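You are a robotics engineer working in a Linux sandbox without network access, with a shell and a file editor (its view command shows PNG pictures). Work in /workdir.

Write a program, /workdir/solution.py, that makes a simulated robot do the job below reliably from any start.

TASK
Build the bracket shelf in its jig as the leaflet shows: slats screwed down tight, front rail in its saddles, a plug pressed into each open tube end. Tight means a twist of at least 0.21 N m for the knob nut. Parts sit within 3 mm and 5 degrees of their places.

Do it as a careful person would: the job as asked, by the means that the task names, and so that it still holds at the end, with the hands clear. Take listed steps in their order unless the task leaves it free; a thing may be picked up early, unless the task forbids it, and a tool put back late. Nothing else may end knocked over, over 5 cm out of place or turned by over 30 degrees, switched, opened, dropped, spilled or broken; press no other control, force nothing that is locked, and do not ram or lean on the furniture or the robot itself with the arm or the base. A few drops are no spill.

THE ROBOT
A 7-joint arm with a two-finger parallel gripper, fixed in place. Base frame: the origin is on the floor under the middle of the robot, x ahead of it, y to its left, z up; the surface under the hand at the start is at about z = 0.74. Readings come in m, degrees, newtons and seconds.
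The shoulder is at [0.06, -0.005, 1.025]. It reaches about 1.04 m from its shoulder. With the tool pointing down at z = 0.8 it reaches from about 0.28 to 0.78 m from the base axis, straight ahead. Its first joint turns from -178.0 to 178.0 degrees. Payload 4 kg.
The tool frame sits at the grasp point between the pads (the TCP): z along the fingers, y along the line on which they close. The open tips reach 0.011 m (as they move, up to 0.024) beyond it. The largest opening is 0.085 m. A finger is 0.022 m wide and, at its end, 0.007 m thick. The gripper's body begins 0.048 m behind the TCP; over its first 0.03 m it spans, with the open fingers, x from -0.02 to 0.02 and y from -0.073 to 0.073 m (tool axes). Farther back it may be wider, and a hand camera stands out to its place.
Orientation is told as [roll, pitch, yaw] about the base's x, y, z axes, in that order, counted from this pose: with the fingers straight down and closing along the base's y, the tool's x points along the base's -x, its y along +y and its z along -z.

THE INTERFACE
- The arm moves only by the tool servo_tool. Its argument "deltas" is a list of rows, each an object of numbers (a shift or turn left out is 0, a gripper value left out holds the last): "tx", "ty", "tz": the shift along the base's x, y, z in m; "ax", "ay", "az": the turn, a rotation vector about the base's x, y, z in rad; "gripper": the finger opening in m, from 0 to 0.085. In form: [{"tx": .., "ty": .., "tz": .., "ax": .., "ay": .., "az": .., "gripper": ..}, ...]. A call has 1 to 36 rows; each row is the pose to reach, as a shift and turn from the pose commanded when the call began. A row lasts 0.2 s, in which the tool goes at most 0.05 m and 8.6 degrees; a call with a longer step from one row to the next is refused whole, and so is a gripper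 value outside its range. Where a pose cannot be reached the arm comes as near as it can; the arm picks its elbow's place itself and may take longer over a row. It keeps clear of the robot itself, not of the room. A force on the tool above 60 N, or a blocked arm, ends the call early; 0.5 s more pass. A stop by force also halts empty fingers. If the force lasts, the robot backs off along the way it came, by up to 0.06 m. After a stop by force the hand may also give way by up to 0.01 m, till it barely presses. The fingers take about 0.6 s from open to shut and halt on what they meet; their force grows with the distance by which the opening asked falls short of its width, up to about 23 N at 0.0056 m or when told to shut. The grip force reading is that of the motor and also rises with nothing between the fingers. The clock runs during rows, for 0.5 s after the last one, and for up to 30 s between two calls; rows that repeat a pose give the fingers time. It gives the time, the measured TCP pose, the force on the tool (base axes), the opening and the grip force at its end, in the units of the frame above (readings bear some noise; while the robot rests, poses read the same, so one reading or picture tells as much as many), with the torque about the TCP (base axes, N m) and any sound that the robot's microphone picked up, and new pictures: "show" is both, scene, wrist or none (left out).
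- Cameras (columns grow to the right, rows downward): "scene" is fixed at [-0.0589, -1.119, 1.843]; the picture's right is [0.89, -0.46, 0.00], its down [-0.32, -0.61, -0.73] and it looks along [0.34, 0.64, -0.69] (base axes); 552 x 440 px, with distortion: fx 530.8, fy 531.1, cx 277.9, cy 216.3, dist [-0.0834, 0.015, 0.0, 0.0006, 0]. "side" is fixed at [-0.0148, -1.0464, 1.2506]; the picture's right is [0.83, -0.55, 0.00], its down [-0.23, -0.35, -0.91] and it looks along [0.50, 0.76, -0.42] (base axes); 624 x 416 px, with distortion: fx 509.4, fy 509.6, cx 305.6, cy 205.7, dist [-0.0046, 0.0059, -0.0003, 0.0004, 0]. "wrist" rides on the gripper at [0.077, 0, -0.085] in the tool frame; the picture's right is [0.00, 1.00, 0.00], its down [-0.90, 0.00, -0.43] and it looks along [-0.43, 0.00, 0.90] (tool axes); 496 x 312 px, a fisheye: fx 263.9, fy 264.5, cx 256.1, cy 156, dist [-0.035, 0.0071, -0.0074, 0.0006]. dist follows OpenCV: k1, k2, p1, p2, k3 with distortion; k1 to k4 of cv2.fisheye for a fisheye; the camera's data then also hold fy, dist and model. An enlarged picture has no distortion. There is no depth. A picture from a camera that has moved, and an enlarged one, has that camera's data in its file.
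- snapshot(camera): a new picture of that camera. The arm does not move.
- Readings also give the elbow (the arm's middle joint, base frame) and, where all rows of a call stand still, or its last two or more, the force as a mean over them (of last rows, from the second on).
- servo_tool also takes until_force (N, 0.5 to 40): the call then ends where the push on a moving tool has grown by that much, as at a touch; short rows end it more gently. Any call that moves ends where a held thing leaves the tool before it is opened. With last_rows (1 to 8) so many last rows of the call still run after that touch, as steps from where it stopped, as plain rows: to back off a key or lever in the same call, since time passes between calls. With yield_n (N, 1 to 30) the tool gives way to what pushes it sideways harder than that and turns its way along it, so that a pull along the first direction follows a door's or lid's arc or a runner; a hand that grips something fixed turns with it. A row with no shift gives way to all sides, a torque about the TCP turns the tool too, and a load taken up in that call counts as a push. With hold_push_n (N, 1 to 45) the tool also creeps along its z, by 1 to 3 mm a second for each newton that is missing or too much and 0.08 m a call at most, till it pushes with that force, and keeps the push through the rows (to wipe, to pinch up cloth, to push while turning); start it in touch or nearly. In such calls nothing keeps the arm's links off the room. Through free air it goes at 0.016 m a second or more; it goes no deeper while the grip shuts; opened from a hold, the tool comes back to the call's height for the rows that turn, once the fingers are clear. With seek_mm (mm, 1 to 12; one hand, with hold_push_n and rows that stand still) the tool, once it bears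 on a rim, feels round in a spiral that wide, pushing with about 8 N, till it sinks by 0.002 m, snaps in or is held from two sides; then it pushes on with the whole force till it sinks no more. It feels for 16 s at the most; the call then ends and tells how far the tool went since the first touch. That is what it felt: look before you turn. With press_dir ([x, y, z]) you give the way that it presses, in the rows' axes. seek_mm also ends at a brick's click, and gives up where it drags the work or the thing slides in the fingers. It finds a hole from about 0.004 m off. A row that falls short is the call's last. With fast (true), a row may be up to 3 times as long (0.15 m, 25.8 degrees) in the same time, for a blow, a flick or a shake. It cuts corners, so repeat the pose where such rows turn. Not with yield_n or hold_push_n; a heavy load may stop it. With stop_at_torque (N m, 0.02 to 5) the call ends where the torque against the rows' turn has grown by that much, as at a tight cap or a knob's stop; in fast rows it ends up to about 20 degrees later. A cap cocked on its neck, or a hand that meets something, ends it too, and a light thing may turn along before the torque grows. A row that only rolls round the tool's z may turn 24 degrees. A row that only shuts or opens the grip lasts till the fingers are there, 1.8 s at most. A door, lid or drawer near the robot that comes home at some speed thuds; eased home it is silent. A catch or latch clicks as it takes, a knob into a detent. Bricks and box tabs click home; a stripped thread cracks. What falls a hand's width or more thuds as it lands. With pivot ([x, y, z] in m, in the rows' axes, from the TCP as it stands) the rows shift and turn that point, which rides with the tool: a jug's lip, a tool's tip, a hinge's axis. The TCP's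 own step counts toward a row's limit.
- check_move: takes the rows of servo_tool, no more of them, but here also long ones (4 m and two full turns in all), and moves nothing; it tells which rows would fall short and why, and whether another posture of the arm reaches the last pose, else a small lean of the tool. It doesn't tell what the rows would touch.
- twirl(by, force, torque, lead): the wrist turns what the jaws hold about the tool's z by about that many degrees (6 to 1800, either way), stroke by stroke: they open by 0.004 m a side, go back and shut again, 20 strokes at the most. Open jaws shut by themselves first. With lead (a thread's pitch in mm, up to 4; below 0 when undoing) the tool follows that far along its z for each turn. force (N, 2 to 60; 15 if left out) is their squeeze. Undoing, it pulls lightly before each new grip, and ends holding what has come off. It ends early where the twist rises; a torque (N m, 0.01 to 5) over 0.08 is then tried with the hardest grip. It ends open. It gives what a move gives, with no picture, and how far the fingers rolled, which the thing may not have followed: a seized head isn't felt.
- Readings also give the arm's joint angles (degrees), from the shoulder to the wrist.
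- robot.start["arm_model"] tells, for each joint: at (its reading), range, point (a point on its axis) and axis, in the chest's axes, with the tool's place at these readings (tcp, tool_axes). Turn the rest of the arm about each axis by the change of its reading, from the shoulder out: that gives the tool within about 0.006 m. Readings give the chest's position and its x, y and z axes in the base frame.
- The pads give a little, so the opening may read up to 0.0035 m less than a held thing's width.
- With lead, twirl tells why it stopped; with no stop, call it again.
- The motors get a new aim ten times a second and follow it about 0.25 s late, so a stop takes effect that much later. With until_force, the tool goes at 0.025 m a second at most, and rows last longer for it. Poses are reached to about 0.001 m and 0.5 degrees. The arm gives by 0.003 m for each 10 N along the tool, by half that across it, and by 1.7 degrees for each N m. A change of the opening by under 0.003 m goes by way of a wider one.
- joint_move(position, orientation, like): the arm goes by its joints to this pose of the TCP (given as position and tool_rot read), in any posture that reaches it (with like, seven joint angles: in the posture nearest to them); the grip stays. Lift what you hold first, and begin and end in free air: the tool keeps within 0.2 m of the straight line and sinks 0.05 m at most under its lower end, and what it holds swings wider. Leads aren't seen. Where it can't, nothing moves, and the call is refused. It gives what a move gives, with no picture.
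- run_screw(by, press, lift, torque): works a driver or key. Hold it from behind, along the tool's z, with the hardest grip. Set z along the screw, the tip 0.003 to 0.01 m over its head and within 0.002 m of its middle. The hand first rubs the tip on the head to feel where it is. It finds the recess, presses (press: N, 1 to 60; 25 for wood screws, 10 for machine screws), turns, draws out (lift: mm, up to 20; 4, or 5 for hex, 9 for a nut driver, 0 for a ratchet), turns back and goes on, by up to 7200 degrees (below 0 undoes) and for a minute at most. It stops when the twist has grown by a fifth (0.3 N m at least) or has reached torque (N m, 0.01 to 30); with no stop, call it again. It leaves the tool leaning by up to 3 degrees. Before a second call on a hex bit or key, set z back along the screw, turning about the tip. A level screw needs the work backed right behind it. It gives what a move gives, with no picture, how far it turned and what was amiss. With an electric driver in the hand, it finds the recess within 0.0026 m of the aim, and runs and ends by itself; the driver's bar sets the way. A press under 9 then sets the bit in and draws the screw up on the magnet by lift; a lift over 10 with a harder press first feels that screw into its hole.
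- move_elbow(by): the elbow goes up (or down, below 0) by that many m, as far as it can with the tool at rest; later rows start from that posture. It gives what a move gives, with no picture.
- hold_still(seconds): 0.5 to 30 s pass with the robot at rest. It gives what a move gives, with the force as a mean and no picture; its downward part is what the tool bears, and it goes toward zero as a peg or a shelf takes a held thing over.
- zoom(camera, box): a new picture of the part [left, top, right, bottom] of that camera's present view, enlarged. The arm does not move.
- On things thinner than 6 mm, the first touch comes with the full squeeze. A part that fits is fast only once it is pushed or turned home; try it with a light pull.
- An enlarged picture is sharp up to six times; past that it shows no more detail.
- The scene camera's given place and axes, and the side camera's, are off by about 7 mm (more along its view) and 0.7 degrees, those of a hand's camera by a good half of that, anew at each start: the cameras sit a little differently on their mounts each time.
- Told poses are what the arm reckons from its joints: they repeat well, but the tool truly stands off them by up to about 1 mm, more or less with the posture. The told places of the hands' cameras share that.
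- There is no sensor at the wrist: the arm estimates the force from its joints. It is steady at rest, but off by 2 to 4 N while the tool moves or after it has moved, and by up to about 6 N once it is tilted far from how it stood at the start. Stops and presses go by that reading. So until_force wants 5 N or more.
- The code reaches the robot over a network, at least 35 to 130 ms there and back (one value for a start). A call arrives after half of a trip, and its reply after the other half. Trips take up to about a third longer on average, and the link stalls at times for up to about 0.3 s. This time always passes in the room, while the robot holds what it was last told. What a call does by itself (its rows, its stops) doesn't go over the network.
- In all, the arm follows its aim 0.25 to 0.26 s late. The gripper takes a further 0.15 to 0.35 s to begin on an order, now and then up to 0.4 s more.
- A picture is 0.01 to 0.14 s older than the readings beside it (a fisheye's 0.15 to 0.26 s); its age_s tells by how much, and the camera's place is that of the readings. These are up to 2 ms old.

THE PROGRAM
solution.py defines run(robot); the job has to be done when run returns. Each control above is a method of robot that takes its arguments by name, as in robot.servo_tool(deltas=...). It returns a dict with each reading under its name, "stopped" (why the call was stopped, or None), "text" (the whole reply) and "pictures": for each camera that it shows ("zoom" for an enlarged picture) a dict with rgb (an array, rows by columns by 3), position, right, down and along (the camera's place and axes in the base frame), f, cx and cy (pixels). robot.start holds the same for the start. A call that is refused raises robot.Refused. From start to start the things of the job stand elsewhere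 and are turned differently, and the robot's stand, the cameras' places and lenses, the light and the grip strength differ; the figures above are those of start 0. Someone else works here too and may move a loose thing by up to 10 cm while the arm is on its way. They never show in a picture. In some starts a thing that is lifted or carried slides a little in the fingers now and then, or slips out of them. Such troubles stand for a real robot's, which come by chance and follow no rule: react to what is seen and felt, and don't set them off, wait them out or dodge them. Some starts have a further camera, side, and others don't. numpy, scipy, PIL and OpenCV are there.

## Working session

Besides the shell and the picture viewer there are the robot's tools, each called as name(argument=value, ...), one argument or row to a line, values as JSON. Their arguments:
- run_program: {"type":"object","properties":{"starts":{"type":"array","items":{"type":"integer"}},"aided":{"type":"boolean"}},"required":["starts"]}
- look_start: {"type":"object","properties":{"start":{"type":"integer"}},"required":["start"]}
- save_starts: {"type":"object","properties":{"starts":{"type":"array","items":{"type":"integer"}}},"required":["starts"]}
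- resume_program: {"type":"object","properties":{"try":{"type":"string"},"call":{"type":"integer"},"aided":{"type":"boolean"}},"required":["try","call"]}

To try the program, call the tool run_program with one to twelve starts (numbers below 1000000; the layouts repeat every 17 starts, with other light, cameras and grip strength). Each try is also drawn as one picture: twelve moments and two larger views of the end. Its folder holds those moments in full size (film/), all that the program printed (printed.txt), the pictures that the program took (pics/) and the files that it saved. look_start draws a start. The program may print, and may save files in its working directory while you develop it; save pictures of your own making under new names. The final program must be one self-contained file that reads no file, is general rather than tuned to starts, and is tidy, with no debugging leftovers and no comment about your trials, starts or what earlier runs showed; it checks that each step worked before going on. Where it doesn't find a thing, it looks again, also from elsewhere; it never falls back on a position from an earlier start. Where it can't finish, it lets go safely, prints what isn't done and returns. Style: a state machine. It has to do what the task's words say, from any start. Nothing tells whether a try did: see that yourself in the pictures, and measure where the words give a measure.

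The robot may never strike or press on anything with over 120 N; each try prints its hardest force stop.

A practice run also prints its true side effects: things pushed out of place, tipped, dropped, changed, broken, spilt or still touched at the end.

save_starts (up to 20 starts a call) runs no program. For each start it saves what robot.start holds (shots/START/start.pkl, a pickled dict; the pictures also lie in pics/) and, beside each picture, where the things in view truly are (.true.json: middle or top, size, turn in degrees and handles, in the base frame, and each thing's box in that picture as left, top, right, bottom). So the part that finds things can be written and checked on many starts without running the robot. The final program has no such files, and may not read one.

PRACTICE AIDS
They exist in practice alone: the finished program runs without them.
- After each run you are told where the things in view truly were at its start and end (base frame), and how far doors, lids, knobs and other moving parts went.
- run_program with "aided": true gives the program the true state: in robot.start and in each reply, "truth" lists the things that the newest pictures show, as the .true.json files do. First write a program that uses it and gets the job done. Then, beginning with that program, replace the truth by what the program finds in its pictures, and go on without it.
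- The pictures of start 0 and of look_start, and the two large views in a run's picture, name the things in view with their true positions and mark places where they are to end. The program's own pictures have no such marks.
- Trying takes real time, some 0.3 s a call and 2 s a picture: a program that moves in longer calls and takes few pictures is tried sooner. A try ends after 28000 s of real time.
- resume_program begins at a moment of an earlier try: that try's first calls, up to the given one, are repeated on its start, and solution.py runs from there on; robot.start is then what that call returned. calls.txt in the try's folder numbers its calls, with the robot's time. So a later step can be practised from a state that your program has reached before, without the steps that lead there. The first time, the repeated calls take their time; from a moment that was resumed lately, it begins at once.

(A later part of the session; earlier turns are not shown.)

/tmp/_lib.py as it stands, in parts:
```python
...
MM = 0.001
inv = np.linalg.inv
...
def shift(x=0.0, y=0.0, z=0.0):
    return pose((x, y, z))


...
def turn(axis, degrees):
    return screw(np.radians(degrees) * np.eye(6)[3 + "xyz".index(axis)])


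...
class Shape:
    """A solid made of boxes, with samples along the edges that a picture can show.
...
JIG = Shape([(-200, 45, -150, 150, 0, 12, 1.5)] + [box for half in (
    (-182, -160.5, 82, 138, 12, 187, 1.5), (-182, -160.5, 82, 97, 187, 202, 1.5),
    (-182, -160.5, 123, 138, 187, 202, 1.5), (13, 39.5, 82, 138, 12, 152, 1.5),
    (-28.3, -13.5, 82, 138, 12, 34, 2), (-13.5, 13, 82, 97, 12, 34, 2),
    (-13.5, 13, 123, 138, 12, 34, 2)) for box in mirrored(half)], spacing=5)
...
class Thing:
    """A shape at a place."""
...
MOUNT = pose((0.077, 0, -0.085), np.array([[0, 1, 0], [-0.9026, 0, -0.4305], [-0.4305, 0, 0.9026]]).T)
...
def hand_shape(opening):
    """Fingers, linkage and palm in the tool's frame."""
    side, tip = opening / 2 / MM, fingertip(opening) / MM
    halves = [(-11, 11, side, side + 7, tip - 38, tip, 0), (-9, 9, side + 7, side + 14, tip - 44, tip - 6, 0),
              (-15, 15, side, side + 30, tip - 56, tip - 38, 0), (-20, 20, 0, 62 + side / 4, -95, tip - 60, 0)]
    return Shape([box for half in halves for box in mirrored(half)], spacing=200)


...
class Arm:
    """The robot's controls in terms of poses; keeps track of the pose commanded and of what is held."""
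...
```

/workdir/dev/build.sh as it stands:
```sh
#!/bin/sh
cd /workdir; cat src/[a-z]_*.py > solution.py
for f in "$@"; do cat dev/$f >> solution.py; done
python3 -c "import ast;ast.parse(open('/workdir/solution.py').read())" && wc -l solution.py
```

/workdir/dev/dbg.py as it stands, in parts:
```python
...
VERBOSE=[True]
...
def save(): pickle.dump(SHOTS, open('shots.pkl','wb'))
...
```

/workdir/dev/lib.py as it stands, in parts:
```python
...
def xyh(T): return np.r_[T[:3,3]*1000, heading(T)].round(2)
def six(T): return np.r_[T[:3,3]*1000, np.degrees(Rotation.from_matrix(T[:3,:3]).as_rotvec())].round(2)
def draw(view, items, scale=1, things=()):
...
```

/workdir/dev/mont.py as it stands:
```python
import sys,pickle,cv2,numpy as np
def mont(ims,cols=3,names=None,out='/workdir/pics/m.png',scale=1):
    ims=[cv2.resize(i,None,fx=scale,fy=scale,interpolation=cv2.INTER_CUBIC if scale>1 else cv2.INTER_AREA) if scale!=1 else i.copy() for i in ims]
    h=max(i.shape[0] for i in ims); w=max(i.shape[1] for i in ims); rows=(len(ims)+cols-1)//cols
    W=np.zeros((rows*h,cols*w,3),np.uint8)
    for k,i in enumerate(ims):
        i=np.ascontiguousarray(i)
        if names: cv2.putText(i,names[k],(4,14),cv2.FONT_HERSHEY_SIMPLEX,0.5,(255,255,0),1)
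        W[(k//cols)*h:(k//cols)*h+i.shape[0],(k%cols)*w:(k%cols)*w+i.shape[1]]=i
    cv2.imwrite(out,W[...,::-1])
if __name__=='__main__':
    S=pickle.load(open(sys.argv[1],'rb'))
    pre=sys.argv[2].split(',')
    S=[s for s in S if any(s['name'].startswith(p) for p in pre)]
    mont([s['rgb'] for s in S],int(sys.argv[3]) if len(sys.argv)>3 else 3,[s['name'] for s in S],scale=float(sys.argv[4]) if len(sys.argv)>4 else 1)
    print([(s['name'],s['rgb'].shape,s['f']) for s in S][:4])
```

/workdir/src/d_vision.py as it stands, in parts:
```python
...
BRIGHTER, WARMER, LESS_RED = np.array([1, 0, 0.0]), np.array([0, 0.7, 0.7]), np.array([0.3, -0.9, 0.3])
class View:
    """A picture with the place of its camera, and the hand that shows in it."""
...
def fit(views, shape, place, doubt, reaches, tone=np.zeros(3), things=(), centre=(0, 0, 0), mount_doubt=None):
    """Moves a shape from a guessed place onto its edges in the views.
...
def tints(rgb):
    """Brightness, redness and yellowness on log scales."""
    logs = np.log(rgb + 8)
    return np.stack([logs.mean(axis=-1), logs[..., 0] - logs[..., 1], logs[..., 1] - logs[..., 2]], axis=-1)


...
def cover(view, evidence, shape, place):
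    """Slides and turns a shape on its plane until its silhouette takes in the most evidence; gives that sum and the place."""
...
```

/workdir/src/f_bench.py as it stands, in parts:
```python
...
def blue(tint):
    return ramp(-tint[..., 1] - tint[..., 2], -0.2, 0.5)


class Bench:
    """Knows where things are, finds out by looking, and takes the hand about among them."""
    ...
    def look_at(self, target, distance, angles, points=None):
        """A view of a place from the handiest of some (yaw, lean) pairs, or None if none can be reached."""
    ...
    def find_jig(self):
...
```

run_program(
  starts=[0,1],
)

```text
start 0: the program ran to its end; ended at 49 s after 31 calls; force stops 0; side effects: none; picture: runs/014_start0/film.png
truly, at the start (base frame, m): shelf bracket middle [0.448, -0.417, 0.752], turned 170.0 degrees; shelf bracket middle [0.38, -0.51, 0.752], turned 159.0 degrees; pine slat middle [0.396, 0.097, 0.747], turned -2.0 degrees; pine slat middle [0.446, 0.203, 0.747], turned -5.0 degrees; front rail middle [0.446, 0.283, 0.752], turned -1.0 degrees; knob nut middle [0.258, -0.121, 0.75], turned 43.0 degrees; knob nut middle [0.489, -0.468, 0.75], turned -84.0 degrees; knob nut middle [0.354, -0.455, 0.75], turned -56.0 degrees; knob nut middle [0.39, -0.541, 0.75], turned -108.0 degrees; tube plug middle [0.338, 0.426, 0.758], turned -90.0 degrees; tube plug middle [0.338, 0.37, 0.758], turned -90.0 degrees; tube plug middle [0.398, 0.426, 0.758], turned -90.0 degrees; tube plug middle [0.398, 0.37, 0.758], turned -90.0 degrees; tube plug middle [0.458, 0.426, 0.758], turned -90.0 degrees; tube plug middle [0.458, 0.37, 0.758], turned -90.0 degrees
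truly, at the end (base frame, m): shelf bracket middle [0.448, -0.417, 0.752], turned 170.0 degrees; shelf bracket middle [0.38, -0.51, 0.752], turned 159.0 degrees; pine slat middle [0.396, 0.097, 0.747], turned -2.0 degrees; pine slat middle [0.446, 0.203, 0.747], turned -5.0 degrees; front rail middle [0.446, 0.283, 0.752], turned -1.0 degrees; knob nut middle [0.258, -0.121, 0.75], turned 43.0 degrees; knob nut middle [0.489, -0.468, 0.75], turned -84.0 degrees; knob nut middle [0.354, -0.455, 0.75], turned -56.0 degrees; knob nut middle [0.39, -0.541, 0.75], turned -108.0 degrees; tube plug middle [0.338, 0.426, 0.758], turned -90.0 degrees; tube plug middle [0.338, 0.37, 0.758], turned -90.0 degrees; tube plug middle [0.398, 0.426, 0.758], turned -90.0 degrees; tube plug middle [0.398, 0.37, 0.758], turned -90.0 degrees; tube plug middle [0.458, 0.426, 0.758], turned -90.0 degrees; tube plug middle [0.458, 0.37, 0.758], turned -90.0 degrees
, 11, -3, 92, 0, 77, 93] 
  [8] servo_tool 1  t=19.9 p=[0.4436, -0.0219, 1.0606] [0.1, 0.4, -90.7] F=[-0.7, 1.4, -0.7] w=0.0851 g=0.0 q=[-6, 11, -3, 92, 0, 77, 93] 
view True 18.23133683204651
  [10] joint_move   t=22.3 p=[0.4119, -0.1086, 1.0701] [0.1, 25.5, -160.7] F=[0.1, 1.3, -0.1] w=0.0851 g=0.1 q=[-33, -4, 1, 112, -24, 59, 63] 
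  [11] servo_tool 1  t=23.1 p=[0.4118, -0.1088, 1.07] [0.1, 25.5, -160.7] F=[0.4, 0.7, -0.5] w=0.0851 g=0.0 q=[-33, -4, 2, 112, -24, 59, 64] 
view True 5.085740804672241
  [13] joint_move   t=27.2 p=[0.4255, -0.1361, 1.0638] [-11.4, 6.5, 145.2] F=[-0.6, 0.2, 0.2] w=0.0851 g=0.1 q=[-28, 6, 1, 99, -12, 68, -1] 
  [14] joint_move   t=31.2 p=[0.4422, -0.1737, 1.0607] [-0.2, 0.4, 89.1] F=[-2.1, 1.5, 0.3] w=0.0851 g=0.1 q=[-23, 15, 2, 86, 0, 78, -66] 
  [15] servo_tool 1  t=32.0 p=[0.4421, -0.1737, 1.0608] [-0.2, 0.4, 89.1] F=[-2.0, 1.4, 0.2] w=0.0851 g=0.0 q=[-23, 15, 2, 86, 0, 78, -66] 
view True 10.331395149230957
  [17] joint_move   t=34.3 p=[0.4647, -0.3494, 1.0504] [0.0, 13.4, 89.3] F=[0.6, 1.2, -0.7] w=0.0851 g=0.0 q=[-33, 26, 2, 74, 11, 73, -58] 
  [18] servo_tool 1  t=35.8 p=[0.4653, -0.351, 1.0506] [0.0, 13.3, 89.3] F=[-0.9, 1.9, -0.8] w=0.0851 g=0.0 q=[-33, 26, 2, 74, 10, 73, -58] 
view True 5.632205963134766
  [20] joint_move   t=37.4 p=[0.4118, -0.5052, 1.0499] [-0.2, 25.2, 89.3] F=[-0.7, 2.5, 1.2] w=0.0851 g=0.0 q=[-47, 29, 0, 72, 20, 61, -51] 
  [21] servo_tool 1  t=38.1 p=[0.4131, -0.5047, 1.0501] [0.1, 25.3, 89.5] F=[-1.0, 3.0, 0.8] w=0.0851 g=0.0 q=[-46, 29, 0, 72, 20, 62, -51] 
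view True 5.253328084945679
  [23] joint_move   t=40.8 p=[0.2963, -0.228, 1.0503] [-0.2, 13.5, 89.2] F=[0.9, 1.9, -1.1] w=0.0851 g=0.0 q=[-37, -2, -3, 110, 12, 66, -61] 
  [24] servo_tool 1  t=41.6 p=[0.2967, -0.2287, 1.0504] [-0.2, 13.4, 89.2] F=[0.3, 2.0, -1.1] w=0.0851 g=0.1 q=[-37, -2, -3, 109, 12, 66, -61] 
view True 5.805606126785278
  [26] joint_move   t=45.2 p=[0.4329, 0.1525, 1.0503] [-0.1, 13.7, 179.4] F=[-0.4, 0.7, 1.5] w=0.0851 g=0.2 q=[24, 5, -3, 102, 7, 61, -30] 
  [27] servo_tool 1  t=46.1 p=[0.433, 0.152, 1.0503] [-0.2, 13.7, 179.3] F=[0.1, 0.6, 1.5] w=0.0851 g=0.0 q=[24, 5, -3, 102, 7, 61, -30] 
view True 6.84855318069458
  [29] joint_move   t=48.3 p=[0.4358, 0.3425, 1.0504] [0.2, 13.3, 179.3] F=[0.1, 0.3, 1.2] w=0.0851 g=0.0 q=[47, 21, -2, 81, 12, 70, -53] 
  [30] servo_tool 1  t=49.1 p=[0.4359, 0.3421, 1.0506] [0.1, 13.3, 179.3] F=[0.2, 0.4, 1.4] w=0.0851 g=0.0 q=[47, 21, -2, 81, 12, 70, -53] 
view True 4.254323959350586

start 1: the program ran to its end; ended at 53 s after 32 calls; force stops 0; side effects: none; picture: runs/014_start1/film.png
truly, at the start (base frame, m): shelf bracket middle [0.137, -0.613, 0.752], turned 132.0 degrees; shelf bracket middle [0.034, -0.641, 0.752], turned 124.0 degrees; pine slat middle [0.554, -0.256, 0.747], turned -51.0 degrees; pine slat middle [0.576, -0.135, 0.747], turned -46.0 degrees; front rail middle [0.674, -0.083, 0.752], turned -46.0 degrees; knob nut middle [0.22, -0.471, 0.75], turned 143.0 degrees; knob nut middle [0.376, -0.614, 0.75], turned -169.0 degrees; knob nut middle [0.136, -0.583, 0.75], turned -138.0 degrees; knob nut middle [0.137, -0.67, 0.75], turned -122.0 degrees; tube plug middle [0.682, 0.062, 0.758], turned -135.0 degrees; tube plug middle [0.642, 0.023, 0.758], turned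 -133.0 degrees; tube plug middle [0.724, 0.02, 0.758], turned -135.0 degrees; tube plug middle [0.684, -0.02, 0.758], turned -135.0 degrees; tube plug middle [0.767, -0.023, 0.758], turned -135.0 degrees; tube plug middle [0.727, -0.062, 0.758], turned -135.0 degrees
truly, at the end (base frame, m): shelf bracket middle [0.137, -0.613, 0.752], turned 132.0 degrees; shelf bracket middle [0.034, -0.641, 0.752], turned 124.0 degrees; pine slat middle [0.554, -0.256, 0.747], turned -51.0 degrees; pine slat middle [0.576, -0.135, 0.747], turned -46.0 degrees; front rail middle [0.674, -0.083, 0.752], turned -46.0 degrees; knob nut middle [0.22, -0.471, 0.75], turned 143.0 degrees; knob nut middle [0.376, -0.614, 0.75], turned -169.0 degrees; knob nut middle [0.136, -0.583, 0.75], turned -138.0 degrees; knob nut middle [0.137, -0.67, 0.75], turned -122.0 degrees; tube plug middle [0.682, 0.062, 0.758], turned -135.0 degrees; tube plug middle [0.642, 0.023, 0.758], turned -133.0 degrees; tube plug middle [0.724, 0.02, 0.758], turned -135.0 degrees; tube plug middle [0.684, -0.02, 0.758], turned -135.0 degrees; tube plug middle [0.767, -0.023, 0.758], turned -135.0 degrees; tube plug middle [0.727, -0.062, 0.758], turned -135.0 degrees
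 87] 
  [9] servo_tool 1  t=22.7 p=[0.4349, -0.3369, 1.0608] [0.1, 0.5, -136.0] F=[-1.4, 0.8, -0.4] w=0.0851 g=0.1 q=[-41, 27, 2, 69, -2, 84, 87] 
view True 18.511347770690918
  [11] joint_move   t=25.8 p=[0.3512, -0.3751, 1.0701] [-0.2, 25.7, 154.4] F=[-0.3, 0.9, 0.3] w=0.0851 g=0.1 q=[-61, 8, 2, 99, -19, 54, 46] 
  [12] servo_tool 1  t=26.6 p=[0.3512, -0.3752, 1.0702] [-0.1, 25.6, 154.5] F=[-0.4, 1.2, -0.2] w=0.0851 g=0.1 q=[-61, 8, 2, 99, -19, 54, 46] 
view True 4.993547677993774
  [14] joint_move   t=30.6 p=[0.3463, -0.4077, 1.0644] [-11.3, 6.9, 100.4] F=[0.0, 2.0, -0.1] w=0.0851 g=0.1 q=[-58, 18, 2, 82, -10, 69, -15] 
  [15] joint_move   t=34.5 p=[0.3262, -0.4425, 1.0605] [-0.1, 0.7, 44.4] F=[-1.2, -0.5, -0.4] w=0.0851 g=0.2 q=[-58, 29, 2, 66, 0, 85, -76] 
  [16] servo_tool 1  t=35.3 p=[0.3262, -0.4426, 1.0606] [-0.1, 0.7, 44.5] F=[-0.9, -0.3, -0.2] w=0.0851 g=0.1 q=[-58, 28, 2, 66, 0, 85, -76] 
view True 10.079081296920776
  [18] joint_move   t=36.8 p=[0.2163, -0.5835, 1.0493] [0.2, 13.1, 44.2] F=[-0.9, -0.2, -1.6] w=0.0851 g=0.0 q=[-68, 38, 3, 53, 10, 84, -67] 
  [19] servo_tool 1  t=37.6 p=[0.217, -0.5837, 1.0498] [0.1, 13.3, 44.2] F=[-1.1, 0.0, -1.7] w=0.0851 g=0.2 q=[-68, 38, 3, 53, 11, 84, -67] 
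view True 4.6297032833099365
  [21] joint_move   t=40.0 p=[0.0717, -0.6559, 1.0501] [0.0, 25.4, 44.2] F=[-2.5, 0.3, -0.8] w=0.0851 g=0.2 q=[-78, 38, 3, 57, 20, 72, -60] 
  [22] servo_tool 1  t=40.8 p=[0.0717, -0.6559, 1.0501] [-0.1, 25.4, 44.2] F=[-2.6, 0.1, -0.6] w=0.0851 g=0.0 q=[-78, 38, 3, 57, 20, 72, -60] 
view True 4.942000389099121
  [24] joint_move   t=44.4 p=[0.1846, -0.3781, 1.0505] [0.0, 13.6, 44.3] F=[-1.7, 0.3, -0.4] w=0.0851 g=0.1 q=[-62, 10, 0, 97, 14, 70, -78] 
  [25] servo_tool 1  t=45.2 p=[0.1848, -0.3781, 1.0507] [0.0, 13.6, 44.3] F=[-2.1, 0.2, -0.6] w=0.0851 g=0.1 q=[-62, 10, 0, 97, 14, 70, -78] 
view True 7.082920551300049
  [27] joint_move   t=48.3 p=[0.5051, -0.2052, 1.0504] [0.0, 13.5, 44.3] F=[-1.5, 1.0, -1.6] w=0.0851 g=0.1 q=[-18, 30, -1, 67, 12, 90, -119] 
  [28] servo_tool 1  t=49.1 p=[0.5047, -0.2057, 1.0506] [0.0, 13.4, 44.3] F=[-1.3, 1.2, -1.2] w=0.0851 g=0.1 q=[-18, 30, -1, 67, 12, 89, -119] 
view True 5.311155557632446
  [30] joint_move   t=51.7 p=[0.6634, -0.0824, 1.0493] [0.1, 13.6, 89.3] F=[0.7, 0.5, -0.8] w=0.0851 g=0.1 q=[-1, 44, 1, 42, 13, 94, -88] 
  [31] servo_tool 1  t=52.5 p=[0.6636, -0.0823, 1.0499] [0.0, 13.5, 89.2] F=[1.0, 0.5, -0.6] w=0.0851 g=0.0 q=[-1, 44, 1, 42, 13, 94, -88] 
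view True 5.490959644317627
```

```bash
cd /workdir; head -12 runs/014_start0/printed.txt; python3 dev/mont.py runs/014_start1/shots.pkl 0,1,2,3,4,5,6,7,8 3
```

```text
coarse [517.99 -98.96 740.    -0.72]
  [1] joint_move   t=3.0 p=[0.3074, -0.0964, 1.0335] [0.0, -14.4, -0.5] F=[0.1, 1.3, -0.1] w=0.0851 g=0.1 q=[-29, -14, 1, 123, -8, 59, -148] 
  [2] servo_tool 1  t=3.8 p=[0.3076, -0.0965, 1.0334] [0.0, -14.3, -0.6] F=[0.1, 1.5, -0.1] w=0.0851 g=0.0 q=[-29, -14, 1, 123, -8, 59, -148] 
view True 5.053062438964844
  [4] joint_move   t=7.8 p=[0.3419, -0.0862, 1.0453] [-9.4, -5.5, 67.8] F=[-0.7, 1.2, -0.3] w=0.0851 g=0.1 q=[-20, -8, 3, 115, -6, 64, -88] 
  [5] joint_move   t=11.6 p=[0.3768, -0.0717, 1.0544] [-6.4, 3.3, 134.3] F=[-1.2, -0.5, 1.4] w=0.0851 g=0.0 q=[-12, -2, 4, 107, -4, 68, -28] 
  [6] joint_move   t=15.3 p=[0.4114, -0.05, 1.0591] [-0.4, 3.9, -157.8] F=[-2.2, 1.0, 1.2] w=0.0851 g=0.0 q=[-10, 4, 1, 100, -3, 73, 33] 
  [7] joint_move   t=19.1 p=[0.4437, -0.0219, 1.0606] [0.1, 0.4, -90.6] F=[-0.8, 1.3, -0.6] w=0.0851 g=0.1 q=[-6, 11, -3, 92, 0, 77, 93] 
  [8] servo_tool 1  t=19.9 p=[0.4436, -0.0219, 1.0606] [0.1, 0.4, -90.7] F=[-0.7, 1.4, -0.7] w=0.0851 g=0.0 q=[-6, 11, -3, 92, 0, 77, 93] 
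view True 18.23133683204651
  [10] joint_move   t=22.3 p=[0.4119, -0.1086, 1.0701] [0.1, 25.5, -160.7] F=[0.1, 1.3, -0.1] w=0.0851 g=0.1 q=[-33, -4, 1, 112, -24, 59, 63] 
  [11] servo_tool 1  t=23.1 p=[0.4118, -0.1088, 1.07] [0.1, 25.5, -160.7] F=[0.4, 0.7, -0.5] w=0.0851 g=0.0 q=[-33, -4, 2, 112, -24, 59, 64] 
[('0', (312, 496, 3), 263.9), ('1', (312, 496, 3), 263.9), ('2', (312, 496, 3), 263.9), ('3', (312, 496, 3), 263.9)]
```

View /workdir/pics/m.png

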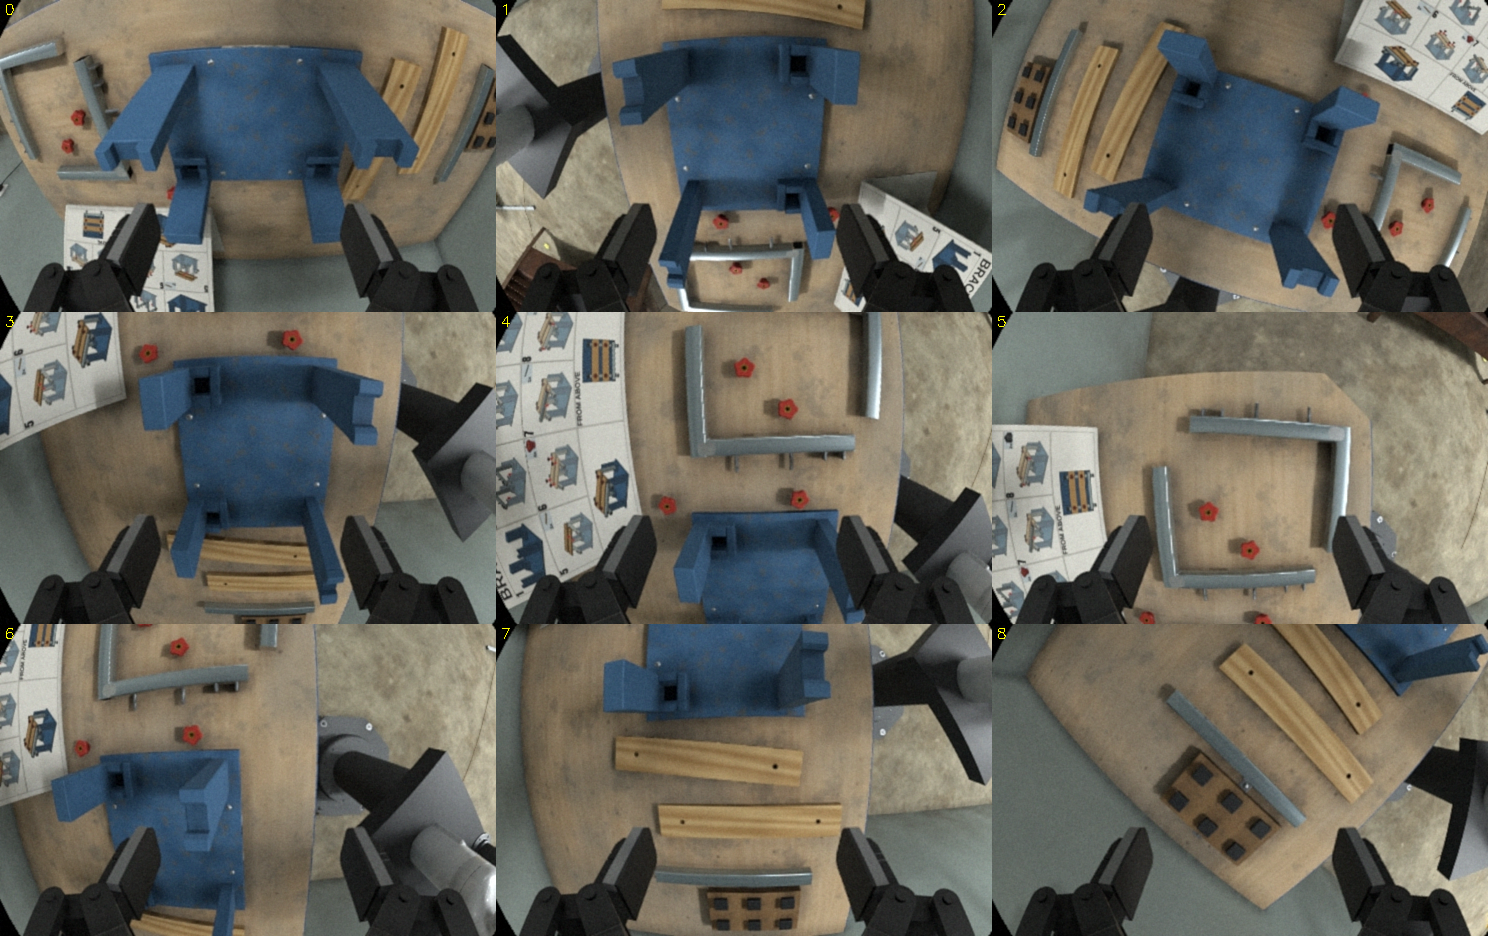

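```bash
cd /workdir; cat >> dev/lib.py <<'EOF'
def load(run, mount=None):
    S=pickle.load(open(f'/workdir/runs/{run}/shots.pkl','rb')); V=[]
    for s in S:
        if 'tool' in s:
            cam=s['camera'] if mount is None else s['camera']@inv(s['mount'])@mount
            v=View(s['picture'],cam,Thing('hand',hand_shape(s['opening']),s['tool'])); v.tool=s['tool']; v.opening=s['opening']
        else: v=View(s['picture'],s['camera'])
        v.name=s['name']; V.append(v)
    return V
def coarse(run):
    l=[l for l in open(f'/workdir/runs/{run}/printed.txt') if l.startswith('coarse')][0]
    a=[float(x) for x in l.split('[')[1].split(']')[0].split()]
    return shift(*np.array(a[:3])*MM)@turn('z',a[3])
EOF
cat > dev/t2.py <<'EOF'
exec(open('/workdir/dev/lib.py').read())
for run in sys.argv[1:]:
    V=load(run); J=coarse(run); t=time.time()
    J1=cover(V[0],blue(tints(V[0].rgb)),JIG,J)[1]
    print(run,xyh(J),xyh(J1))
    for use in ([0,1,2,3],range(9)):
        V=load(run)
        J2,ag,M=fit([V[i] for i in use],JIG,J1,(10,10,0.5,0,0,2),(12,8,5,3,2,1.5,1.5),-WARMER,centre=(-0.08,0,0),mount_doubt=(4,4,5,0.5,0.5,0.5))
        print('  ',xyh(J2),round(ag,2),six(M),'tool axes',(MOUNT[:3,:3]@M[:3,3]*1000).round(1),round(time.time()-t,1))
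    for v in V:
        J3,ag,_=fit([v],JIG,J2,(3,3,3,0,0,1),(2,1.5),-WARMER,centre=(-0.08,0,0.1)); print('     ',six(inv(J2)@J3),round(ag,2))
mont([draw(v,[(JIG,J2)],1.5) for v in V[:4]],2)
EOF
python3 dev/t2.py 014_start0 014_start1
```

```text
014_start0 [517.99 -98.96 740.    -0.72] [ 515.95 -102.07  740.     -0.  ]
   [ 519.03 -102.25  739.94   -0.1 ] 0.12 [-0.97  0.96  4.47  0.08 -0.1  -0.06] tool axes [-2.8 -1.   3.6] 0.4
   [ 518.07 -101.57  739.75    0.2 ] 0.12 [-1.33  2.53 -3.53 -0.18  0.11 -0.19] tool axes [-0.8 -1.3 -4.3] 0.9
      [-0.64  0.02 -3.29  0.    0.   -0.  ] 0.11
      [ 2.16  0.47 -2.58  0.    0.    0.06] 0.17
      [-1.23 -0.38 -1.3   0.    0.    0.18] 0.09
      [ 0.43 -1.12  0.12  0.    0.   -0.26] 0.12
      [ 0.33 -0.18  0.55  0.    0.    0.01] 0.21
      [ 0.  0.  0.  0.  0. -0.] 0.0
      [0.   1.37 0.61 0.   0.   0.07] 0.13
      [-0.11  0.04 -1.2   0.    0.   -0.01] 0.16
      [-0.2  -0.03  0.03  0.    0.   -0.18] 0.17
014_start1 [ 432.76 -443.23  740.    -45.72] [ 427.82 -436.86  740.    -45.  ]
   [ 423.76 -436.7   739.98  -45.52] 0.06 [-0.67 -1.1  -2.36 -0.    0.03 -0.02] tool axes [ 2.  -0.7 -1.7] 0.3
   [ 425.73 -436.28  739.96  -45.06] 0.07 [-0.7  -0.16 -2.81  0.08  0.09  0.13] tool axes [ 1.4 -0.7 -2.5] 0.8
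      [ 0.5   0.81 -0.11  0.    0.    0.03] 0.09
      [-0.75 -1.88  0.1   0.    0.   -0.67] 0.08
      [-0.77  0.21 -1.02  0.    0.    0.18] 0.04
      [-0.62 -1.04  0.54  0.    0.   -0.18] 0.08
      [-0.47 -0.22  0.1   0.    0.   -0.17] 0.1
      [ 0. -0.  0.  0.  0. -0.] 0.0
      [ 0.17 -0.5   0.29  0.    0.    0.01] 0.08
      [ 0.16  0.86  0.01  0.    0.   -0.04] 0.09
      [ 0.33 -0.3  -0.3   0.    0.   -0.22] 0.11
```

View /workdir/pics/m.png

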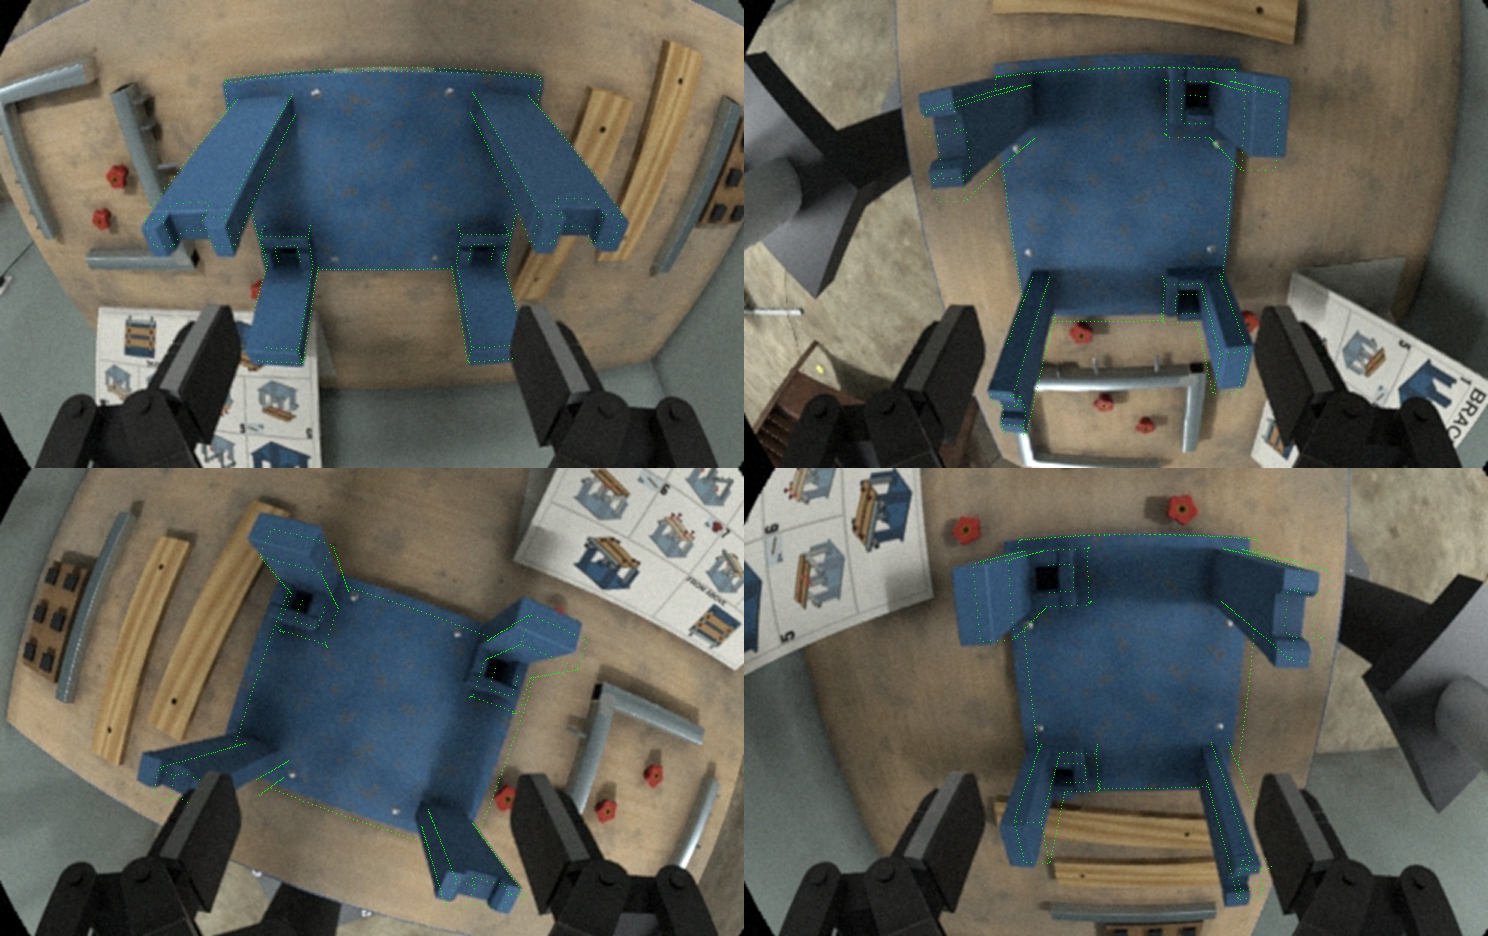

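```bash
cd /workdir; sed -i 's/-WARMER/WARMER/g' dev/t2.py; python3 dev/t2.py 014_start0 014_start1
```

```text
014_start0 [517.99 -98.96 740.    -0.72] [ 515.95 -102.07  740.     -0.  ]
   [ 519.15 -102.51  740.1    -0.24] 0.78 [-0.9  -0.21  5.24  0.03 -0.09  0.06] tool axes [-2.1 -0.9  4.8] 0.3
   [ 519.13 -102.22  740.15    0.  ] 0.75 [-1.44 -0.23  5.14  0.02 -0.   -0.16] tool axes [-2.  -1.4  4.7] 0.8
      [ 0.11 -0.12  0.24  0.    0.   -0.03] 0.74
      [-0.04  0.39 -0.07  0.    0.   -0.01] 0.78
      [ 0.03 -0.33  0.24  0.    0.   -0.01] 0.83
      [ 0.06  0.27 -0.42  0.    0.    0.04] 0.8
      [-0.07 -1.01  0.12  0.    0.   -0.01] 0.69
      [ 0.  0.  0.  0.  0. -0.] 0.0
      [-0.02  0.2   0.15  0.    0.    0.07] 0.72
      [-0.08  0.39 -0.14  0.    0.    0.04] 0.76
      [-0.07 -0.55  1.13  0.    0.    0.  ] 0.58
014_start1 [ 432.76 -443.23  740.    -45.72] [ 427.82 -436.86  740.    -45.  ]
   [ 435.83 -436.99  740.51  -44.81] 0.77 [ 1.89 -1.15  5.7  -0.55  0.52 -0.06] tool axes [-1.4  1.9  5.6] 0.3
   [ 435.7  -437.16  740.65  -44.9 ] 0.72 [ 2.84 -0.99  5.67 -0.54  0.37  0.  ] tool axes [-1.6  2.8  5.5] 0.7
      [ 0.1   0.04 -0.32  0.    0.   -0.02] 0.7
      [-0.12 -0.17  0.07  0.    0.   -0.02] 0.76
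      [0.1  0.19 0.22 0.   0.   0.07] 0.81
      [-0.23  0.21  0.37  0.    0.   -0.06] 0.8
      [ 0.04  0.58  1.28  0.    0.   -0.05] 0.64
      [-0. -0.  0.  0.  0. -0.] 0.0
      [-0.04 -0.36 -0.17  0.    0.   -0.02] 0.71
      [ 0.01 -0.46 -0.04  0.    0.   -0.11] 0.66
      [-0.78 -2.99 -0.06  0.    0.   -0.03] 0.66
```

View /workdir/pics/m.png

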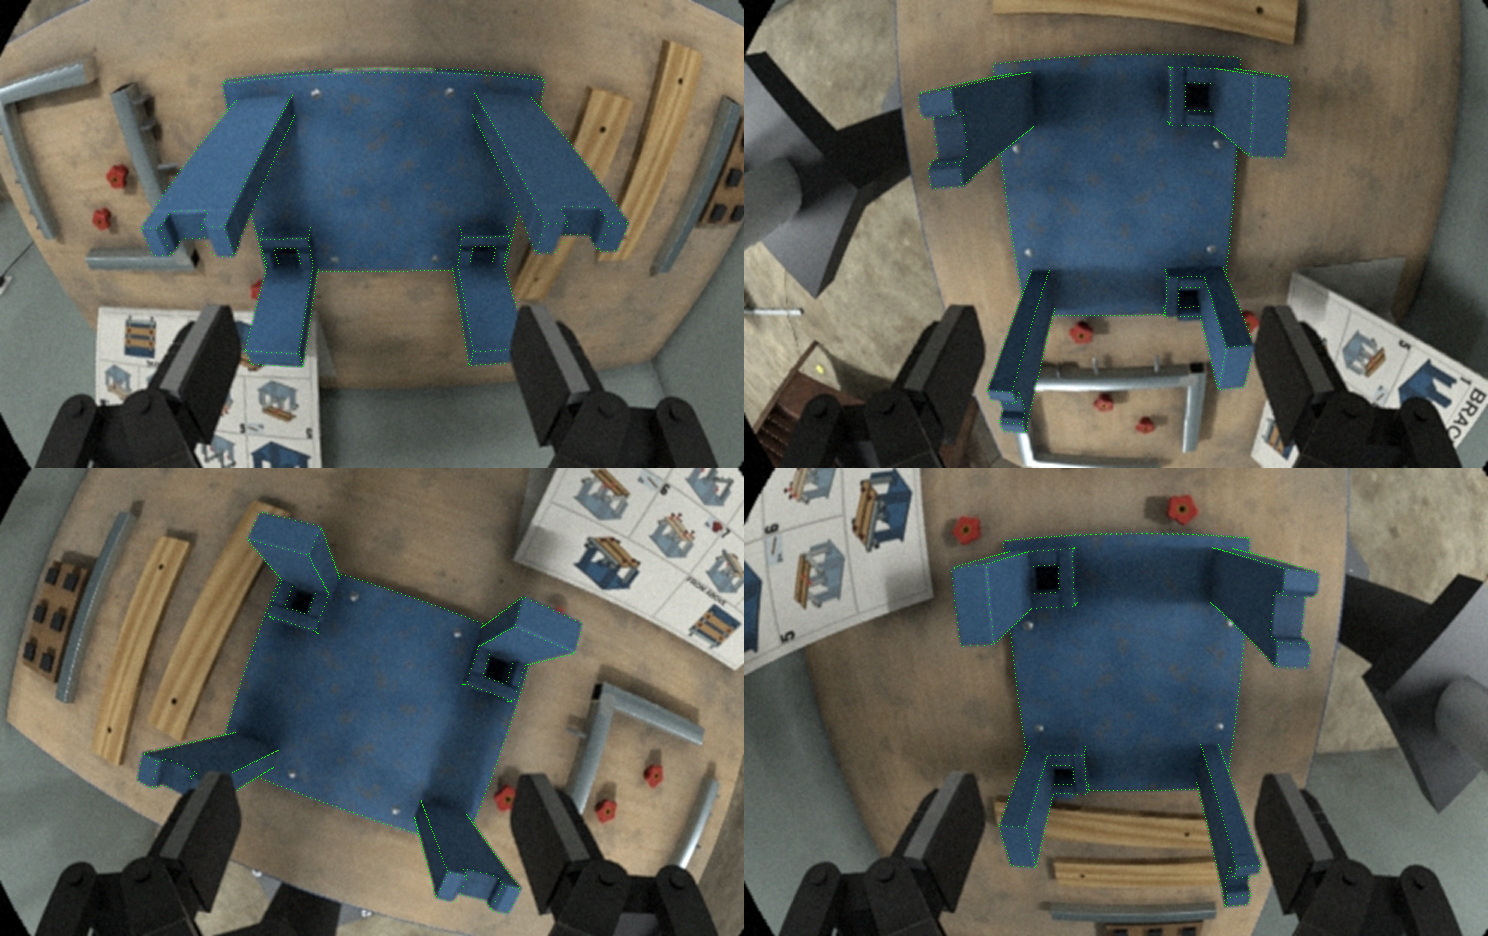

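```bash
cd /workdir; cat > dev/x1.py <<'EOF'

def run(robot):
    arm=Arm(robot); b=Bench(arm); VERBOSE[0]=False
    try:
        b.find_jig(); J=b.jig.place; print('coarse',xyh(J))
        b.things.append(Thing('leaflet',Shape([(80,390,-600,-80,0,270,0)],spacing=500),J))
        mid=J@shift(-0.075,0,0.08)
        def over(x,y,yaws): return (J@shift(x,y),0.40,[(yaw,l) for yaw in yaws for l in (0,12)])
        for target,d,angles in ((mid,0.34,[(180,l) for l in (40,30,20)]),over(-0.10,-0.42,(-90,-135,-45)),over(-0.08,-0.20,(-90,-135,-45)),
                (mid,0.30,[(y,l) for y in (-90,-110) for l in (25,15)]),(mid,0.34,[(y,l) for y in (0,20,-20) for l in (0,-10,-20)]),
                over(-0.12,0.42,(0,45,-45,90)),over(-0.10,0.22,(45,90,0)),(mid,0.30,[(y,l) for y in (90,70) for l in (25,15)])):
            v=b.look_at(target,d,angles); print(v is not None,arm.reading['t'],end='; ')
    finally:
        save()
EOF
dev/build.sh dbg.py x1.py
```

```text
826 solution.py
```

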